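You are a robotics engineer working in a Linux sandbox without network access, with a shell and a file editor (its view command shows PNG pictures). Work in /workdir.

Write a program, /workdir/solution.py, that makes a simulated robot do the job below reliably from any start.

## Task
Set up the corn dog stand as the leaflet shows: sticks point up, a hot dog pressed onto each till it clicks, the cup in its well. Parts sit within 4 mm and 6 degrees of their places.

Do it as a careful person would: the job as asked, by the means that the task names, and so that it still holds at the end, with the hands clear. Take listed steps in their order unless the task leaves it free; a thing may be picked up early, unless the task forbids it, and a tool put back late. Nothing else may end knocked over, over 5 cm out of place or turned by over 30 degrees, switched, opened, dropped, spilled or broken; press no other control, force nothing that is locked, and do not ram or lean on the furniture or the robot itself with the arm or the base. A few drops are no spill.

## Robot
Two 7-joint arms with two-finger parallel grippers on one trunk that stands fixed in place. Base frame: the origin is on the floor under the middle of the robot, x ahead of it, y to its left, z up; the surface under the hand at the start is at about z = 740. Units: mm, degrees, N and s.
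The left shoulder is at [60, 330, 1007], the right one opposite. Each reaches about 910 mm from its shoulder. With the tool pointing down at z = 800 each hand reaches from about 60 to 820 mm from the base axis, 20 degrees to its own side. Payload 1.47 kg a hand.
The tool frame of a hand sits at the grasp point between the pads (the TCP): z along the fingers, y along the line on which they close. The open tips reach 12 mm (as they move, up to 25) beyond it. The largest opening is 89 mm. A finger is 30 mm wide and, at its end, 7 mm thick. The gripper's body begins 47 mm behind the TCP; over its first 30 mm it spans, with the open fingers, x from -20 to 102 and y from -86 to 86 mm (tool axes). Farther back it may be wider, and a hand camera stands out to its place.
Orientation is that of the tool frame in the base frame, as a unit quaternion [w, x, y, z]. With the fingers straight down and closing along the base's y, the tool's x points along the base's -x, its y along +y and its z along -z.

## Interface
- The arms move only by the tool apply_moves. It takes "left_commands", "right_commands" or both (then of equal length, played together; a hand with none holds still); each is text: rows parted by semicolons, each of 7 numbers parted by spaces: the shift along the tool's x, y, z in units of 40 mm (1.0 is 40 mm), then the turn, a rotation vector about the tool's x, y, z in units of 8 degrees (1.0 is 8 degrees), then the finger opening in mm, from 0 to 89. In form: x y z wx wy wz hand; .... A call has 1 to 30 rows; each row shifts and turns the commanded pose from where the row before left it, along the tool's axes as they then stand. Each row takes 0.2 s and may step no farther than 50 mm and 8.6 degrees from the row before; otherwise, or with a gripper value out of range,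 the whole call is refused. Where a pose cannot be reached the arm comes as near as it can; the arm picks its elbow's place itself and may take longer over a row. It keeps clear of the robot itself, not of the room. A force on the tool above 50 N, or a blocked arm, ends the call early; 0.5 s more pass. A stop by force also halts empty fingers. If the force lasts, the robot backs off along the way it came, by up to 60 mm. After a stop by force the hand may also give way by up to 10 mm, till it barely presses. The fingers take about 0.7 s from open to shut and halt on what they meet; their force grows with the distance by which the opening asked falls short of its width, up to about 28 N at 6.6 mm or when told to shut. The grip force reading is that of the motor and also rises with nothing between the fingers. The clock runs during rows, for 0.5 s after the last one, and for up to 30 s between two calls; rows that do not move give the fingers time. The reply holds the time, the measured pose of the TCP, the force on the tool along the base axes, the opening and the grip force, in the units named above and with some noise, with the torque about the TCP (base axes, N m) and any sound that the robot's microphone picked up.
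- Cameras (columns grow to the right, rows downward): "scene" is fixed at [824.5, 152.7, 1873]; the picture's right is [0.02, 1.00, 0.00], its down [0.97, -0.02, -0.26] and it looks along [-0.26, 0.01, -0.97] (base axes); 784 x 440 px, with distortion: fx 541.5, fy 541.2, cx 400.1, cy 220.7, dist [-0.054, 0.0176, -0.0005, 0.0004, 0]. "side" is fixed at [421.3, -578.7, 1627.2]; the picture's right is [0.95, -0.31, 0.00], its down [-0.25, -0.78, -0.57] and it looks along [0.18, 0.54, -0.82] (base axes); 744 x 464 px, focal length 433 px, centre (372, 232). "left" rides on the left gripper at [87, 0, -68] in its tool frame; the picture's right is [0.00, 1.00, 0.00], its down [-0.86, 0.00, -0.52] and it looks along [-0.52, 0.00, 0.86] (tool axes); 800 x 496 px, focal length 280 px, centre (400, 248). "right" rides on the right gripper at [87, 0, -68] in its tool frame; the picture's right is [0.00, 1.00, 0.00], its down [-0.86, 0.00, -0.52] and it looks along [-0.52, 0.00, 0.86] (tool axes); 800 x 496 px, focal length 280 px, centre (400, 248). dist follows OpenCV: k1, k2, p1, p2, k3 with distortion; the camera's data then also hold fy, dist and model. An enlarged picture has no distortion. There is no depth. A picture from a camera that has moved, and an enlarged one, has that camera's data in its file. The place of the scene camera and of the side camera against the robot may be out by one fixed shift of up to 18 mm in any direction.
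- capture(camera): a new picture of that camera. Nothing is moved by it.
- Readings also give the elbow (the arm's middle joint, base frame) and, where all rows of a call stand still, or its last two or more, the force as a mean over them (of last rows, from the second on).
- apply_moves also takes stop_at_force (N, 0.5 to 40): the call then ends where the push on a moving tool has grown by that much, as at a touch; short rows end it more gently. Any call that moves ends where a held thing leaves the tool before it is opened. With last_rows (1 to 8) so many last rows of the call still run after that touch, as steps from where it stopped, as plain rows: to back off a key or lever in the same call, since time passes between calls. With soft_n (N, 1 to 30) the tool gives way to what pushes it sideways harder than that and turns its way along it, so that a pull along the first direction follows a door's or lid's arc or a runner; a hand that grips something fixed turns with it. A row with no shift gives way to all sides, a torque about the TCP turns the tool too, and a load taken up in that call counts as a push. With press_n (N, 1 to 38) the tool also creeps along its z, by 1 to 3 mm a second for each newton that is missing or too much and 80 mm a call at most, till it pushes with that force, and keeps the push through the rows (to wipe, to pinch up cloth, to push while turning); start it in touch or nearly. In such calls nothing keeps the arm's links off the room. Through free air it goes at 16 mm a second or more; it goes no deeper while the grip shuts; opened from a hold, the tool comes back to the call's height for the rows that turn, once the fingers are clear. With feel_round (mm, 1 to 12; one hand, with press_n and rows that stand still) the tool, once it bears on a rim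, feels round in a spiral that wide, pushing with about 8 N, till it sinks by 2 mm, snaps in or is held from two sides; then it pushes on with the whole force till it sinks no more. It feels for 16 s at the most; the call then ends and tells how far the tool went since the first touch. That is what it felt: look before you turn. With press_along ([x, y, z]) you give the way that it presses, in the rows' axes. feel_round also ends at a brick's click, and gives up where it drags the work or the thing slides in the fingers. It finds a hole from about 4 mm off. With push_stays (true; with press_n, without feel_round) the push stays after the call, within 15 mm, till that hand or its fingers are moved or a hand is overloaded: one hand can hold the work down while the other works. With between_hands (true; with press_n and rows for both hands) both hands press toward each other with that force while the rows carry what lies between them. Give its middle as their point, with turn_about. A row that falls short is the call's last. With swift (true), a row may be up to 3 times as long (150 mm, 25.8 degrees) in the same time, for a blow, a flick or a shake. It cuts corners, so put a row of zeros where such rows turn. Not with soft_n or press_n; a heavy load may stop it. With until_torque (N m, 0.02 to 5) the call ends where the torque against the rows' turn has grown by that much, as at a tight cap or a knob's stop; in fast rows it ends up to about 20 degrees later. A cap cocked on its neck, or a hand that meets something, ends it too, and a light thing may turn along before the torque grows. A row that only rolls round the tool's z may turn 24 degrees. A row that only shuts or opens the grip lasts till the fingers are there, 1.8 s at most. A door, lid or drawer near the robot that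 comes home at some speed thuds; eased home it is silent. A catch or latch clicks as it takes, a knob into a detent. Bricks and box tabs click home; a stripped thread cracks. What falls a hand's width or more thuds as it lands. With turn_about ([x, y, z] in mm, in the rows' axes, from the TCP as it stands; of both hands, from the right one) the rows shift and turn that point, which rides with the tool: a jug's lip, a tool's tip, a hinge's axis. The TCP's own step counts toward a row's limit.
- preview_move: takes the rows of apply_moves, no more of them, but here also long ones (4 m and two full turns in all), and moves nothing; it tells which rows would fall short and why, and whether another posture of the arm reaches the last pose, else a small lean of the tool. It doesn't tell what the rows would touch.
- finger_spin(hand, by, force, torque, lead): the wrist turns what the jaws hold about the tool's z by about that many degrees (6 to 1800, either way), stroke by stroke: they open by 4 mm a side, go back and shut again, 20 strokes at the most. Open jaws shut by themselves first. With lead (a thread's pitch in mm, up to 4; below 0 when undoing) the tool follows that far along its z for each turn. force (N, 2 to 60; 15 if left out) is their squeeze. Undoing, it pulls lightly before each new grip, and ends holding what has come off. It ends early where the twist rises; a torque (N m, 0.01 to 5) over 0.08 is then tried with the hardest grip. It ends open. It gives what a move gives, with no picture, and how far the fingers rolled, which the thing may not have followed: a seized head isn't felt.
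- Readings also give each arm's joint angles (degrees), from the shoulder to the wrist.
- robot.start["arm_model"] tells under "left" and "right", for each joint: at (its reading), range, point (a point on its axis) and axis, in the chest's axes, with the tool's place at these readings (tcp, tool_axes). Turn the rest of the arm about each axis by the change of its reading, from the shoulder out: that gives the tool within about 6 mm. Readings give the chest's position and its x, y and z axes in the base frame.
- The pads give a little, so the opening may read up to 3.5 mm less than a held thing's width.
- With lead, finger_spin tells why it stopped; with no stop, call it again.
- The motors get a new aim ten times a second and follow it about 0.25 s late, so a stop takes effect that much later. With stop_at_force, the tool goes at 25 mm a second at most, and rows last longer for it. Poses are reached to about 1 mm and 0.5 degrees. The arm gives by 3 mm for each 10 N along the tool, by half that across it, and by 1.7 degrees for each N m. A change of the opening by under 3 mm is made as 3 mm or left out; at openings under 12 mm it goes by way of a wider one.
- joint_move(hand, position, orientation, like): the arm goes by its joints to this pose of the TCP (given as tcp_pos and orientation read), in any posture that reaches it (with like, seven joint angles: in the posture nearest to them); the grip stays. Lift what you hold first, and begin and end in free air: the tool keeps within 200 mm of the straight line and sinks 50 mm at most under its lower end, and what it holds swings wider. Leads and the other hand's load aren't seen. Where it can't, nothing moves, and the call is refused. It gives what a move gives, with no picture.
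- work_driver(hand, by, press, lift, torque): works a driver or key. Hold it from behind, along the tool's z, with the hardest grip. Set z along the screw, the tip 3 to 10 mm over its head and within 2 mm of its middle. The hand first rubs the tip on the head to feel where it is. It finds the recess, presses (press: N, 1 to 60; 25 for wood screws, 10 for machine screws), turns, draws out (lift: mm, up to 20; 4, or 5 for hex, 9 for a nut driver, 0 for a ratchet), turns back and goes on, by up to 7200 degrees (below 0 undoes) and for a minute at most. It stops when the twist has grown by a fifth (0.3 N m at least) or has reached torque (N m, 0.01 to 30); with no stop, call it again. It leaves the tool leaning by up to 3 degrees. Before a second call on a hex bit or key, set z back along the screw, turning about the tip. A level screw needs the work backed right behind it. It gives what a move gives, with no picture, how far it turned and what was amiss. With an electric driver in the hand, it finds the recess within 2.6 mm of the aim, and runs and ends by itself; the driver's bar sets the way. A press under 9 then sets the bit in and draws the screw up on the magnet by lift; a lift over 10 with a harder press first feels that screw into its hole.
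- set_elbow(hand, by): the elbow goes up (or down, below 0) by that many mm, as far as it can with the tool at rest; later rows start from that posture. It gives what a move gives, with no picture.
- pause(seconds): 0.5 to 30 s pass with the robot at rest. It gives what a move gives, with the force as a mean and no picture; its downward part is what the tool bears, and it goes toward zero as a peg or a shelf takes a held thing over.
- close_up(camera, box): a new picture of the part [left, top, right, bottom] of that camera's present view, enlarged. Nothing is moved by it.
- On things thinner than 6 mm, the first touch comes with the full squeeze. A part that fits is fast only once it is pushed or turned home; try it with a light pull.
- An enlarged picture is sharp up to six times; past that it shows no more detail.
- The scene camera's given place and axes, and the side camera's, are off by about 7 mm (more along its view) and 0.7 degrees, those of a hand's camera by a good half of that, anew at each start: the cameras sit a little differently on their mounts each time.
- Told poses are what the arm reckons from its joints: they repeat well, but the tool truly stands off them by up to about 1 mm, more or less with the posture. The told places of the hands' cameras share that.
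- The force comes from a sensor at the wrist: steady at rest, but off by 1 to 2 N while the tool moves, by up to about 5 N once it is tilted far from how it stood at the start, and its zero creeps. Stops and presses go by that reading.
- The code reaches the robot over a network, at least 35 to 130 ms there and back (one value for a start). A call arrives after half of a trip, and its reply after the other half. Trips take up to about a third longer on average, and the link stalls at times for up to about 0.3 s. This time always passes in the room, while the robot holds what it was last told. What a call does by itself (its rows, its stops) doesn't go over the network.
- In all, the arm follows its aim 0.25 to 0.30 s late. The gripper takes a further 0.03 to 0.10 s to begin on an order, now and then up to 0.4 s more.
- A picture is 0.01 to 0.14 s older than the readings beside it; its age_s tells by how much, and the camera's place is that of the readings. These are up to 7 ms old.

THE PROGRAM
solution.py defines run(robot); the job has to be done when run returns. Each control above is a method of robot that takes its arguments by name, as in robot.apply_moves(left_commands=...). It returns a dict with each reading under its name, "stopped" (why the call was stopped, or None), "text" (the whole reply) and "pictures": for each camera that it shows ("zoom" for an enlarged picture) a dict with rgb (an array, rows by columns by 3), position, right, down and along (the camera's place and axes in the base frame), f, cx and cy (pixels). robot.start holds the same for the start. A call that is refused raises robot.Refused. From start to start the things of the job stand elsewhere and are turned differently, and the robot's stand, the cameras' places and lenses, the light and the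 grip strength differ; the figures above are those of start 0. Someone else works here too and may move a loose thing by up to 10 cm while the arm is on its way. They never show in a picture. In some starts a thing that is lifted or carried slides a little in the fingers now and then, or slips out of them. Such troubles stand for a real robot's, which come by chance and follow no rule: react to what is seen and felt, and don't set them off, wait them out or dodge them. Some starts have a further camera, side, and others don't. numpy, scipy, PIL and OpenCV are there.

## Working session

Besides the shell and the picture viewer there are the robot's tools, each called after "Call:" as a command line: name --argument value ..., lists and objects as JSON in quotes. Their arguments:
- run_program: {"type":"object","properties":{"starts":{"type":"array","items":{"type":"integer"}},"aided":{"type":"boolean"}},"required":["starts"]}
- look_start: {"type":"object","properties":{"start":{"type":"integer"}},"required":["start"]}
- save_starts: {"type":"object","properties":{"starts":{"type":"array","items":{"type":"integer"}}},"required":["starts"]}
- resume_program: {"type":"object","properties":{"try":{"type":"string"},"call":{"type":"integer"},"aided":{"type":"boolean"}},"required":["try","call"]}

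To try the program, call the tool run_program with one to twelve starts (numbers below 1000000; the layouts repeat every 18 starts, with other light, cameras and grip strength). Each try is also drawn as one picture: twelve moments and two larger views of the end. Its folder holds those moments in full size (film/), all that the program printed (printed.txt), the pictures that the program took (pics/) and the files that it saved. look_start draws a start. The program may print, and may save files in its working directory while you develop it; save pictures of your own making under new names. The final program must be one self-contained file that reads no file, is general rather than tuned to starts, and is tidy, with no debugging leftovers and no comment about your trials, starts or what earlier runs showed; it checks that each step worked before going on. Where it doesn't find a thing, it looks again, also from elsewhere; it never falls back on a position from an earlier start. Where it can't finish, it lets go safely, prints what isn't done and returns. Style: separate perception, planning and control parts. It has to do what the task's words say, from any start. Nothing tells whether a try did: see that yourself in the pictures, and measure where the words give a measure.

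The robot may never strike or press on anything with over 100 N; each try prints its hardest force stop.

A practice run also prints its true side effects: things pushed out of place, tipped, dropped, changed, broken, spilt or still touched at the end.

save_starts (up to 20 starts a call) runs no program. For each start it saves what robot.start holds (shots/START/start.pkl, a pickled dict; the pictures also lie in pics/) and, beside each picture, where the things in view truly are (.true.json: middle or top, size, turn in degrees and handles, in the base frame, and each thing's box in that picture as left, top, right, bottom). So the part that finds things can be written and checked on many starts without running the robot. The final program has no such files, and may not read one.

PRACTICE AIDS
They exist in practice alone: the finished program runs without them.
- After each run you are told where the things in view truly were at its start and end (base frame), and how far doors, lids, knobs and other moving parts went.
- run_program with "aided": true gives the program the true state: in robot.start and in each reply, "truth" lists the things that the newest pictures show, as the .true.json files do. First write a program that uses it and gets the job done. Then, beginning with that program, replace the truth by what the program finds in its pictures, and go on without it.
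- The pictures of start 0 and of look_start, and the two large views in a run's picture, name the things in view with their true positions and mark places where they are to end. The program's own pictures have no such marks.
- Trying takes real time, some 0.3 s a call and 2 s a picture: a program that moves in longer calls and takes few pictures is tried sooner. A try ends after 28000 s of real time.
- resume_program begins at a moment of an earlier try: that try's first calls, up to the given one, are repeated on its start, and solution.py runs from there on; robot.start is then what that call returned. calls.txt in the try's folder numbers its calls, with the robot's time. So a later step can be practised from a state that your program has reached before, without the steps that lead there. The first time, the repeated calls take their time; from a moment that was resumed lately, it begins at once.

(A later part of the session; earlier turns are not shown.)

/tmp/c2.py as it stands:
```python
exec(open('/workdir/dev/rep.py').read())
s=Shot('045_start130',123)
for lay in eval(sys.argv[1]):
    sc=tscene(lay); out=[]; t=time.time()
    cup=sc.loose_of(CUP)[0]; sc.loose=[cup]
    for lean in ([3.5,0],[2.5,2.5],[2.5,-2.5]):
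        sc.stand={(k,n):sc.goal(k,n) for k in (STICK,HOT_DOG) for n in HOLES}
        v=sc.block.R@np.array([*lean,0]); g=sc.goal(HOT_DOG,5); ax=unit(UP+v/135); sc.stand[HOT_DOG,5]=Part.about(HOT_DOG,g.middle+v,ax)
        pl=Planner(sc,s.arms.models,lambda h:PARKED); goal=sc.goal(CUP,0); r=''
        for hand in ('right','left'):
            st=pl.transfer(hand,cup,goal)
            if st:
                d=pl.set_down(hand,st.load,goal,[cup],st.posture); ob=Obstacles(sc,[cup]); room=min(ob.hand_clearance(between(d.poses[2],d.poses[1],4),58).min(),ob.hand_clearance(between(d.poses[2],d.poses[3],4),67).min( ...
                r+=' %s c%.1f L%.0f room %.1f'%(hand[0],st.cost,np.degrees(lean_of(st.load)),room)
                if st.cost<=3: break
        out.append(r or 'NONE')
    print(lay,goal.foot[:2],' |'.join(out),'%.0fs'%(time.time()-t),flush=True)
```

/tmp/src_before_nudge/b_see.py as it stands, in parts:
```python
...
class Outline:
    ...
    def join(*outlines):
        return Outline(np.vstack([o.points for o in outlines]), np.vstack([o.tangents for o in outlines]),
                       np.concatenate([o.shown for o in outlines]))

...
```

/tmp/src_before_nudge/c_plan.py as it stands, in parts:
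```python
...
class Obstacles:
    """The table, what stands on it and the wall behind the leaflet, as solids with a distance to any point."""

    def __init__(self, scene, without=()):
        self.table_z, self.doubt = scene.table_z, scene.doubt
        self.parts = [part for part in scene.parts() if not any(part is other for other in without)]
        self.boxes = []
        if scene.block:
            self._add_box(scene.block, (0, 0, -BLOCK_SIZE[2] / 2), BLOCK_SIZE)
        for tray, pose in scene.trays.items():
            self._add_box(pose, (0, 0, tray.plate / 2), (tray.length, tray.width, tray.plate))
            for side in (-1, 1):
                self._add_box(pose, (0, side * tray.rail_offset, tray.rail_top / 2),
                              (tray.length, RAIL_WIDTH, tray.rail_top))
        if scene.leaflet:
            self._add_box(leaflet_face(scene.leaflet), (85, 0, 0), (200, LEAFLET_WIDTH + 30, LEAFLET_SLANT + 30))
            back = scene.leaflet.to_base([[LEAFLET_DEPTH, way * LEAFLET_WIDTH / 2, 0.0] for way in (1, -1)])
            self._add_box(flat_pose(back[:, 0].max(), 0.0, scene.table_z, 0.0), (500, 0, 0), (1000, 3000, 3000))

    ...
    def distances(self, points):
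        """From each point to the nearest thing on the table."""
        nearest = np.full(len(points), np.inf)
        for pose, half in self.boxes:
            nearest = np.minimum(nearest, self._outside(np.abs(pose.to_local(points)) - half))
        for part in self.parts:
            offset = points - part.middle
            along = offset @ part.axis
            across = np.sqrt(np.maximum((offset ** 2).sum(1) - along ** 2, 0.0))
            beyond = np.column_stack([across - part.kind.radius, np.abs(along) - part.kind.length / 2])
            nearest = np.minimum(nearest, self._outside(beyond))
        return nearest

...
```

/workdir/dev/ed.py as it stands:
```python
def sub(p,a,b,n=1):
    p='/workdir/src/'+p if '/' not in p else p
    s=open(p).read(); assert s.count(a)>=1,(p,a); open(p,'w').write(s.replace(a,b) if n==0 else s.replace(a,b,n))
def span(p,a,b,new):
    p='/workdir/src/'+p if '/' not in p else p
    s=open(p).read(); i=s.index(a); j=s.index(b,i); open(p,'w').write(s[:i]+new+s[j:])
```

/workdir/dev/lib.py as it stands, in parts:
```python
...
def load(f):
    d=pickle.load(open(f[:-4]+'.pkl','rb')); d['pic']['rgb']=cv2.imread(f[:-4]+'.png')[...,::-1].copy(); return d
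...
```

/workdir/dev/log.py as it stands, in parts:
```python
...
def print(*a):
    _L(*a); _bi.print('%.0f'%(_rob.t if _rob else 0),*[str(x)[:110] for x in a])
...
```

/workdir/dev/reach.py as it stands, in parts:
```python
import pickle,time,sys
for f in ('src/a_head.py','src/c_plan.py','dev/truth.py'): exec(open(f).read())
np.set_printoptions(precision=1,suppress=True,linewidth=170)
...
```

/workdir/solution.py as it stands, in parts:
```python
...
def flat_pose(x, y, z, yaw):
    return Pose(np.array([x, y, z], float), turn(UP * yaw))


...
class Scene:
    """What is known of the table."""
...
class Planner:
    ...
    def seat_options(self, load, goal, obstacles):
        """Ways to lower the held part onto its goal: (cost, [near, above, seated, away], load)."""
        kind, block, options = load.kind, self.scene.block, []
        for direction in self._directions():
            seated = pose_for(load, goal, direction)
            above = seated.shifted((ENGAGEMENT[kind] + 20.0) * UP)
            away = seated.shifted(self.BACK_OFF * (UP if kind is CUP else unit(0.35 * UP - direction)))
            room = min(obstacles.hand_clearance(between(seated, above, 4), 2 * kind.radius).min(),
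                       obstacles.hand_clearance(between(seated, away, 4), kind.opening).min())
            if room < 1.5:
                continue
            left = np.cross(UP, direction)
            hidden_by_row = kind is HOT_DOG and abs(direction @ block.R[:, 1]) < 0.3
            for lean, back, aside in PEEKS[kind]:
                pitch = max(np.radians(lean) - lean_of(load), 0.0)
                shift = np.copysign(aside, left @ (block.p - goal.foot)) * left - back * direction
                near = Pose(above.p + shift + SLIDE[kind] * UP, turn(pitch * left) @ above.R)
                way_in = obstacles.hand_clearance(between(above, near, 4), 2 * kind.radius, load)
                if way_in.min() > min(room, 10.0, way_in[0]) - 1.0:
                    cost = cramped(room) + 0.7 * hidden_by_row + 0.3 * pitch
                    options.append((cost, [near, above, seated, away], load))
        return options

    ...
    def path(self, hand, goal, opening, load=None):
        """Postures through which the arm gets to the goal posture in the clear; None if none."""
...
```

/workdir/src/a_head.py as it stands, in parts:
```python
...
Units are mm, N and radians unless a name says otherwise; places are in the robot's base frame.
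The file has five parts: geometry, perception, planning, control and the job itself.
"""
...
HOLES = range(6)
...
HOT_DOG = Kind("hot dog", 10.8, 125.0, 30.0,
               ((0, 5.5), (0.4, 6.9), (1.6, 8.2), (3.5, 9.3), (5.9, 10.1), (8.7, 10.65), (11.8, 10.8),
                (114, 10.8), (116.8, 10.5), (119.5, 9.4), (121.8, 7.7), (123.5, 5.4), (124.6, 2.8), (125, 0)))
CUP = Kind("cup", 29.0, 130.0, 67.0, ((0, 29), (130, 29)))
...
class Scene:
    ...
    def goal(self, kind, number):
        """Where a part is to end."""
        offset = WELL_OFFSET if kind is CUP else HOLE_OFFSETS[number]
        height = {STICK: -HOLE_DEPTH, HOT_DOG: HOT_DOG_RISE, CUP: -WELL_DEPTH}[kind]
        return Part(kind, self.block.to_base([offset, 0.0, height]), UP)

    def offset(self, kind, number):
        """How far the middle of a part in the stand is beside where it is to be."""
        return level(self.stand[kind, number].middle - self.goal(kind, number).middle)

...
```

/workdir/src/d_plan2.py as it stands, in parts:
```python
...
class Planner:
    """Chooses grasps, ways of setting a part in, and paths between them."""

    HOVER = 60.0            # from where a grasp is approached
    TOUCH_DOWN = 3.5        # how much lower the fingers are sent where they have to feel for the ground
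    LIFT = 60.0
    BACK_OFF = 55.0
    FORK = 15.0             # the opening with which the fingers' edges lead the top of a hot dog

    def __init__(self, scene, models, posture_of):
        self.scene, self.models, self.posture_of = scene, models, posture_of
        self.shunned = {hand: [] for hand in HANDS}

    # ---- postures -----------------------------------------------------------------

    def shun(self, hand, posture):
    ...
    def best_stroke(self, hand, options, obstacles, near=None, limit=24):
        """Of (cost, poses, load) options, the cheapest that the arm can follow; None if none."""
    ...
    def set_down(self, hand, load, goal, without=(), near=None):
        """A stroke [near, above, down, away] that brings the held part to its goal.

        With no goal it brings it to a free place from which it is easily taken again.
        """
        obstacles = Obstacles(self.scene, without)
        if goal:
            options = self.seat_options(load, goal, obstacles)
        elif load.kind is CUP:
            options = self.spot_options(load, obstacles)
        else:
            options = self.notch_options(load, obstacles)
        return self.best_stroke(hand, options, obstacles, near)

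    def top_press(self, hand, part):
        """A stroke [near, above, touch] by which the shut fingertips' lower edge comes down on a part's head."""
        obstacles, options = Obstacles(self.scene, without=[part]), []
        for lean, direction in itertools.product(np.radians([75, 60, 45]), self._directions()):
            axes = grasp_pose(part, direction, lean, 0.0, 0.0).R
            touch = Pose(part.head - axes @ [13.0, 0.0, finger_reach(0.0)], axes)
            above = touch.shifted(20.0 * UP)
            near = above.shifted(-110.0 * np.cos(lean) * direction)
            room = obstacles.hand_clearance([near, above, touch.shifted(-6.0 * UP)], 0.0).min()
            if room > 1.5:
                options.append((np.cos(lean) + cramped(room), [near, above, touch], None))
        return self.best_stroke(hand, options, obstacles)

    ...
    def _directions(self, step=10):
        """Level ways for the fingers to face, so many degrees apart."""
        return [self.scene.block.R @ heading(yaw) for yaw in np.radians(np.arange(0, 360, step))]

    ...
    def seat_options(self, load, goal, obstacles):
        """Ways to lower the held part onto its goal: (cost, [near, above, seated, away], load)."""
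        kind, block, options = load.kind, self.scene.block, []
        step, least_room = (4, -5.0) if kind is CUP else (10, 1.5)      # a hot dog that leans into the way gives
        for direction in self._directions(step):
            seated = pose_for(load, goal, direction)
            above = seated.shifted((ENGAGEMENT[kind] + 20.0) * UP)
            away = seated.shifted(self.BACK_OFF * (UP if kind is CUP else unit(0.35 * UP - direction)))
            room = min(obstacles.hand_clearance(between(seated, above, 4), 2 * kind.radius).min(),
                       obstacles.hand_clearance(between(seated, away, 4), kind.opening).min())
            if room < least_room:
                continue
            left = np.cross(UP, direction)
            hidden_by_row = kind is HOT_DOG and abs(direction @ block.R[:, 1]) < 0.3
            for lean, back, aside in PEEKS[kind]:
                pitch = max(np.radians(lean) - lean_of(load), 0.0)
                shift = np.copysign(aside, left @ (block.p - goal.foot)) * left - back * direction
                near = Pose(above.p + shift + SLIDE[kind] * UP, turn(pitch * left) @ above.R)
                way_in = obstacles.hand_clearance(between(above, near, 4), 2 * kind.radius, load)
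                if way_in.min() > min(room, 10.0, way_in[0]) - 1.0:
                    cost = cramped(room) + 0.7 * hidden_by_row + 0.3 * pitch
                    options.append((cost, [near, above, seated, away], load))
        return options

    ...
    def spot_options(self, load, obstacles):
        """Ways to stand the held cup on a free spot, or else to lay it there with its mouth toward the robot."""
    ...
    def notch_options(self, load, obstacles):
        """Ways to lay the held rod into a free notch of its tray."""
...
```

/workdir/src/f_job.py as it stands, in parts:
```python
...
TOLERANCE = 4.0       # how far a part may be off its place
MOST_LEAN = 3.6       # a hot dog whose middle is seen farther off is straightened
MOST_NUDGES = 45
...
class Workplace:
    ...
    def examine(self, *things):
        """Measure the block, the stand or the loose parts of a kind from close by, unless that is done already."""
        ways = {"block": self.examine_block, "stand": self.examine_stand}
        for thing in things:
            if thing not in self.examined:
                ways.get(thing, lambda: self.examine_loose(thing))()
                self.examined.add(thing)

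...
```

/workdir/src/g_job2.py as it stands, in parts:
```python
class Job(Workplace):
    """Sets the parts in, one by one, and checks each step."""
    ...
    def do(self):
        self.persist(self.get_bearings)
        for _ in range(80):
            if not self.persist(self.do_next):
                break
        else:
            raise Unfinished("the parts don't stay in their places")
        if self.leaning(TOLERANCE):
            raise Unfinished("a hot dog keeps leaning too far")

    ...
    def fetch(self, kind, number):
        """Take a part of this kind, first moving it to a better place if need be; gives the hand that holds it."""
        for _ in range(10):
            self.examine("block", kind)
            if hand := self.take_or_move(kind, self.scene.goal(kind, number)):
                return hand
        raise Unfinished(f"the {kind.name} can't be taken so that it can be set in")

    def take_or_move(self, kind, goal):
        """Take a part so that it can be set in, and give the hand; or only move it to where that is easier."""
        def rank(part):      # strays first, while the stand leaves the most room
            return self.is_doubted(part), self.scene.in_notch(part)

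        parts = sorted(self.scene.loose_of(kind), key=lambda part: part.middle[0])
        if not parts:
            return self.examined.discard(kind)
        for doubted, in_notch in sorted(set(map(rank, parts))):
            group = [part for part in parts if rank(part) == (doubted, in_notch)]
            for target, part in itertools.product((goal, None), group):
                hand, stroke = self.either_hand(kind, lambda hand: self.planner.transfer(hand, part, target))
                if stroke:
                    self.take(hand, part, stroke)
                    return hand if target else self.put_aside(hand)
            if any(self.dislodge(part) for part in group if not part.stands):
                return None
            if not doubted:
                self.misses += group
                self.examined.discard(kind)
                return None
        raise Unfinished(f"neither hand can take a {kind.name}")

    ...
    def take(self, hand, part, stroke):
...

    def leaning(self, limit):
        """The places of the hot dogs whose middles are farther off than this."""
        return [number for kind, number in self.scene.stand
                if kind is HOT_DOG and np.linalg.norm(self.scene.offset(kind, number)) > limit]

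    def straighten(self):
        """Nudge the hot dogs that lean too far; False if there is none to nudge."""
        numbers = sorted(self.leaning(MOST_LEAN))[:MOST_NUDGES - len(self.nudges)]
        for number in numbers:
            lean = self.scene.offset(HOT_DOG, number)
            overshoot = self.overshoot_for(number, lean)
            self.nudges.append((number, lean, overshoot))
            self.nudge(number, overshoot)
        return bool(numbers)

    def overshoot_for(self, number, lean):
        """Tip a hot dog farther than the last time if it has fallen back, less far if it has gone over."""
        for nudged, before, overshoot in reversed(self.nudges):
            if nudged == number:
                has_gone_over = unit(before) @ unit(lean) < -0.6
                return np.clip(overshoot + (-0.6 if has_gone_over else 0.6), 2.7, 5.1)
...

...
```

```bash
cd /workdir; cat > /tmp/e4.py <<'EOF'
exec(open('/workdir/dev/ed.py').read())
sub('c_plan.py','''    def __init__(self, scene, without=()):
        self.table_z, self.doubt = scene.table_z, scene.doubt
''','''    def __init__(self, scene, without=(), give=0.0):
        self.table_z, self.doubt = scene.table_z, scene.doubt
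        self.give = give        # how far a hot dog may be brushed aside
''')
sub('c_plan.py','''            beyond = np.column_stack([across - part.kind.radius, np.abs(along) - part.kind.length / 2])
''','''            radius = part.kind.radius - self.give * (part.kind is HOT_DOG)
            beyond = np.column_stack([across - radius, np.abs(along) - part.kind.length / 2])
''')
sub('d_plan2.py','''        step, least_room = (4, -5.0) if kind is CUP else (10, 1.5)      # a hot dog that leans into the way gives
        for direction in self._directions(step):
''','''        for direction in self._directions(4 if kind is CUP else 10):
''')
sub('d_plan2.py','if room < least_room:','if room < 1.5:')
span('d_plan2.py','''        obstacles = Obstacles(self.scene, without)
        if goal:''','    def top_press','''        obstacles = Obstacles(self.scene, without)
        if goal and load.kind is CUP:
            return self.into_well(hand, load, goal, without, near)
        if goal:
            options = self.seat_options(load, goal, obstacles)
        elif load.kind is CUP:
            options = self.spot_options(load, obstacles)
        else:
            options = self.notch_options(load, obstacles)
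        return self.best_stroke(hand, options, obstacles, near)

    def into_well(self, hand, load, goal, without, near):
        """The stroke that sets the cup in; at need it brushes a hot dog that leans into its way."""
        for give, extra in ((1.5, 0.0), (7.5, self.BRUSHING)):
            obstacles = Obstacles(self.scene, without, give)
            if stroke := self.best_stroke(hand, self.seat_options(load, goal, obstacles), obstacles, near):
                return replace(stroke, cost=stroke.cost + extra)
        return None

''')
sub('d_plan2.py','''    FORK = 15.0 ''','''    BRUSHING = 14.0         # the cost of a stroke that touches a hot dog on its way
    FORK = 15.0 ''')
sub('g_job2.py','''        for _ in range(10):
            self.examine("block", kind)
            if hand := self.take_or_move(kind, self.scene.goal(kind, number)):''','''        for attempt in range(10):
            self.examine("block", kind)
            too_dear = Planner.BRUSHING if kind is CUP and not attempt else np.inf
            if hand := self.take_or_move(kind, self.scene.goal(kind, number), too_dear):''')
sub('g_job2.py','def take_or_move(self, kind, goal):','def take_or_move(self, kind, goal, too_dear):')
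sub('g_job2.py','''                if stroke:
                    self.take(hand, part, stroke)''','''                if stroke and stroke.cost < too_dear:
                    self.take(hand, part, stroke)''')
sub('g_job2.py','''        if self.leaning(TOLERANCE):
            raise''','''        offsets = [np.linalg.norm(self.scene.offset(HOT_DOG, number)) for number in HOLES]
        print("The hot dogs' middles are", ", ".join(f"{offset:.1f}" for offset in offsets), "mm off their places.")
        if max(offsets) > TOLERANCE:
            raise''')
span('g_job2.py','    def leaning(self, limit):','    def straighten(self)','')
sub('g_job2.py','''        numbers = sorted(self.leaning(MOST_LEAN))[:MOST_NUDGES - len(self.nudges)]
        for number in numbers:
            lean = self.scene.offset(HOT_DOG, number)
            overshoot''','''        leans = [(number, self.scene.offset(HOT_DOG, number)) for number in HOLES]
        due = [(number, lean) for number, lean in leans if np.linalg.norm(lean) > MOST_LEAN]
        due = due[:MOST_NUDGES - len(self.nudges)]
        for number, lean in due:
            overshoot''')
sub('g_job2.py','return bool(numbers)','return bool(due)')
sub('a_head.py','''The file has five parts''','''The sticks have play in their holes, so hot dogs that lean too far are straightened before the cup goes in.
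The file has five parts''')
EOF
python /tmp/e4.py; sed -i "s/ob=Obstacles(sc,\[cup\]); room/ob=Obstacles(sc,[cup]); room/" /tmp/c2.py; (OMP_NUM_THREADS=1 timeout 280 python /tmp/c2.py 9,4,12 > /tmp/o0 2>&1 &  OMP_NUM_THREADS=1 timeout 280 python /tmp/c2.py 0,7 > /tmp/o1 2>&1; wait); cat /tmp/o0 /tmp/o1; sed -n 1,50p src/g_job2.py;  sed -n '/---- straightening/,/---- the end/p' src/g_job2.py; awk 'length>120{print FILENAME": "FNR": "length}' src/*.py
```

```text
9 [734.9  23.6]  r c21.8 L20 room -4.3 | r c23.6 L20 room -6.0 | r c20.2 L20 room -1.3 17s
4 [788.9 109.8]  l c10.5 L20 room 0.0 | l c7.3 L30 room 0.8 | l c6.7 L30 room 1.5 18s
12 [576.5 156.8]  r c6.1 L50 room 0.1 l c0.1 L60 room 22.4 | r c5.3 L50 room 1.5 l c0.1 L60 room 21.7 | r c4.7 L50 room 1.4 l c0.1 L60 room 22.1 18s
0 [747.3  54.5]  r c5.4 L40 room 0.4 l c17.9 L40 room -2.6 | r c4.2 L50 room 1.4 l c10.3 L20 room 0.1 | r c4.4 L40 room 1.5 l c6.1 L40 room 0.6 34s
7 [745.7  47.4]  r c5.7 L40 room 0.4 l c6.6 L50 room 0.1 | r c4.5 L40 room 1.4 l c6.1 L40 room 1.1 | r c4.9 L40 room 1.1 l c5.2 L50 room 1.4 26s


class Job(Workplace):
    """Sets the parts in, one by one, and checks each step."""

    def __init__(self, robot):
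        super().__init__(robot)
        self.nudges = []      # (number of a place, how its hot dog leant before, how far it was tipped past upright)

    def do(self):
        self.persist(self.get_bearings)
        for _ in range(80):
            if not self.persist(self.do_next):
                break
        else:
            raise Unfinished("the parts don't stay in their places")
        offsets = [np.linalg.norm(self.scene.offset(HOT_DOG, number)) for number in HOLES]
        print("The hot dogs' middles are", ", ".join(f"{offset:.1f}" for offset in offsets), "mm off their places.")
        if max(offsets) > TOLERANCE:
            raise Unfinished("a hot dog keeps leaning too far")

    def do_next(self):
        """Do the step that is due; False if there is none."""
        self.examine("stand")
        for kind, number in self.scene.stand:
            if kind is HOT_DOG and (kind, number) not in self.pressed:
                self.press_home(number)
                return True
        return self.fill_place(STICK) or self.fill_place(HOT_DOG) or self.straighten() or self.fill_place(CUP)

    def fill_place(self, kind):
        """Set in one part of this kind, the far places first; False if all are in."""
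        vacant, shoulder = self.scene.vacant(kind), self.arms.models[HAND_FOR[kind]].points[0]
        if vacant:
            self.set_in(kind, max(vacant, key=lambda n: np.linalg.norm(self.scene.goal(kind, n).foot - shoulder)))
            if kind is not STICK and not self.scene.vacant(kind):
                self.examined.discard("stand")
        return bool(vacant)

    def persist(self, step, *arguments):
        """Do the step; after a setback, empty the hands, look at the table again and do it anew."""
        for attempt in range(TRIES):
            self.wary = attempt in (3, 4)
            try:
                if attempt:
                    self.empty_hands()
                    self.survey()
                return step(*arguments)
            except Setback as setback:
                print(f"Setback: {setback}.")
    # ---- straightening --------------------------------------------------------------

    def straighten(self):
        """Nudge the hot dogs that lean too far; False if there is none to nudge."""
        leans = [(number, self.scene.offset(HOT_DOG, number)) for number in HOLES]
        due = [(number, lean) for number, lean in leans if np.linalg.norm(lean) > MOST_LEAN]
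        due = due[:MOST_NUDGES - len(self.nudges)]
        for number, lean in due:
            overshoot = self.overshoot_for(number, lean)
            self.nudges.append((number, lean, overshoot))
            self.nudge(number, overshoot)
        return bool(due)

    def overshoot_for(self, number, lean):
        """Tip a hot dog farther than the last time if it has fallen back, less far if it has gone over."""
        for nudged, before, overshoot in reversed(self.nudges):
            if nudged == number:
                has_gone_over = unit(before) @ unit(lean) < -0.6
                return np.clip(overshoot + (-0.6 if has_gone_over else 0.6), 2.7, 5.1)
        return 3.3

    def nudge(self, number, overshoot):
        """Tip a hot dog gently to the other side: that levers its stick's foot from the hole's wall to its middle."""
        self.examined.discard("stand")
        self.examine("block")
        arms, scene = self.arms, self.scene
        hot_dog, goal, block = scene.stand[HOT_DOG, number], scene.goal(HOT_DOG, number), scene.block
        hand, stroke = self.either_hand(HOT_DOG, lambda hand: self.planner.nudge(hand, hot_dog, goal, overshoot))
        if stroke is None:
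            return
        self.park(other_hand(hand))
        arms.fingers(hand, Planner.FORK)
        self.travel(hand, stroke.posture, stroke.poses[0])
        self.locate_block(self.cameras.look(hand))
        near, behind, over = (scene.block @ block.inverse() @ pose for pose in stroke.poses)
        if arms.move(hand, behind, stop_at=3.0):
            arms.dab(hand, over.p)
        arms.move(hand, near)

    # ---- the end --------------------------------------------------------------------
```

```bash
cd /workdir; cat > /tmp/e5.py <<'EOF'
exec(open('/workdir/dev/ed.py').read())
sub('g_job2.py','if stroke and stroke.cost < too_dear:','if stroke and not (target and stroke.cost >= too_dear):')
sub('g_job2.py','''        due = due[:MOST_NUDGES - len(self.nudges)]
''','''        due = due[:MOST_NUDGES - len(self.nudges)]
        if due:
            print(f"Straightening: {self.offsets()}.")
''')
sub('g_job2.py','''        offsets = [np.linalg.norm(self.scene.offset(HOT_DOG, number)) for number in HOLES]
        print("The hot dogs' middles are", ", ".join(f"{offset:.1f}" for offset in offsets), "mm off their places.")
        if max(offsets) > TOLERANCE:
            raise''','''        print(f"All parts are in; {self.offsets()}.")
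        if any(np.linalg.norm(self.scene.offset(HOT_DOG, number)) > TOLERANCE for number in HOLES):
            raise''')
sub('g_job2.py','''    def straighten(self):''','''    def offsets(self):
        offsets = (np.linalg.norm(self.scene.offset(HOT_DOG, number)) for number in HOLES)
        return f"the hot dogs are {', '.join(f'{offset:.1f}' for offset in offsets)} mm off"

    def straighten(self):''')
EOF
python /tmp/e5.py; ./build.sh; python --version; python - <<'EOF'
import sys; sys.path.insert(0,'/workdir')
import solution as s, numpy as np
j=s.Job.__new__(s.Job); j.scene=s.Scene(block=s.flat_pose(500,0,776,0.1)); j.scene.stand={(s.HOT_DOG,n):j.scene.goal(s.HOT_DOG,n) for n in s.HOLES}; j.nudges=[]
print(j.offsets(), j.straighten(), j.overshoot_for(1,np.array([1.,0,0])))
EOF
rm -rf __pycache__
```

```text
2809 solution.py
Python 3.13.15
the hot dogs are 0.0, 0.0, 0.0, 0.0, 0.0, 0.0 mm off False 3.3
```

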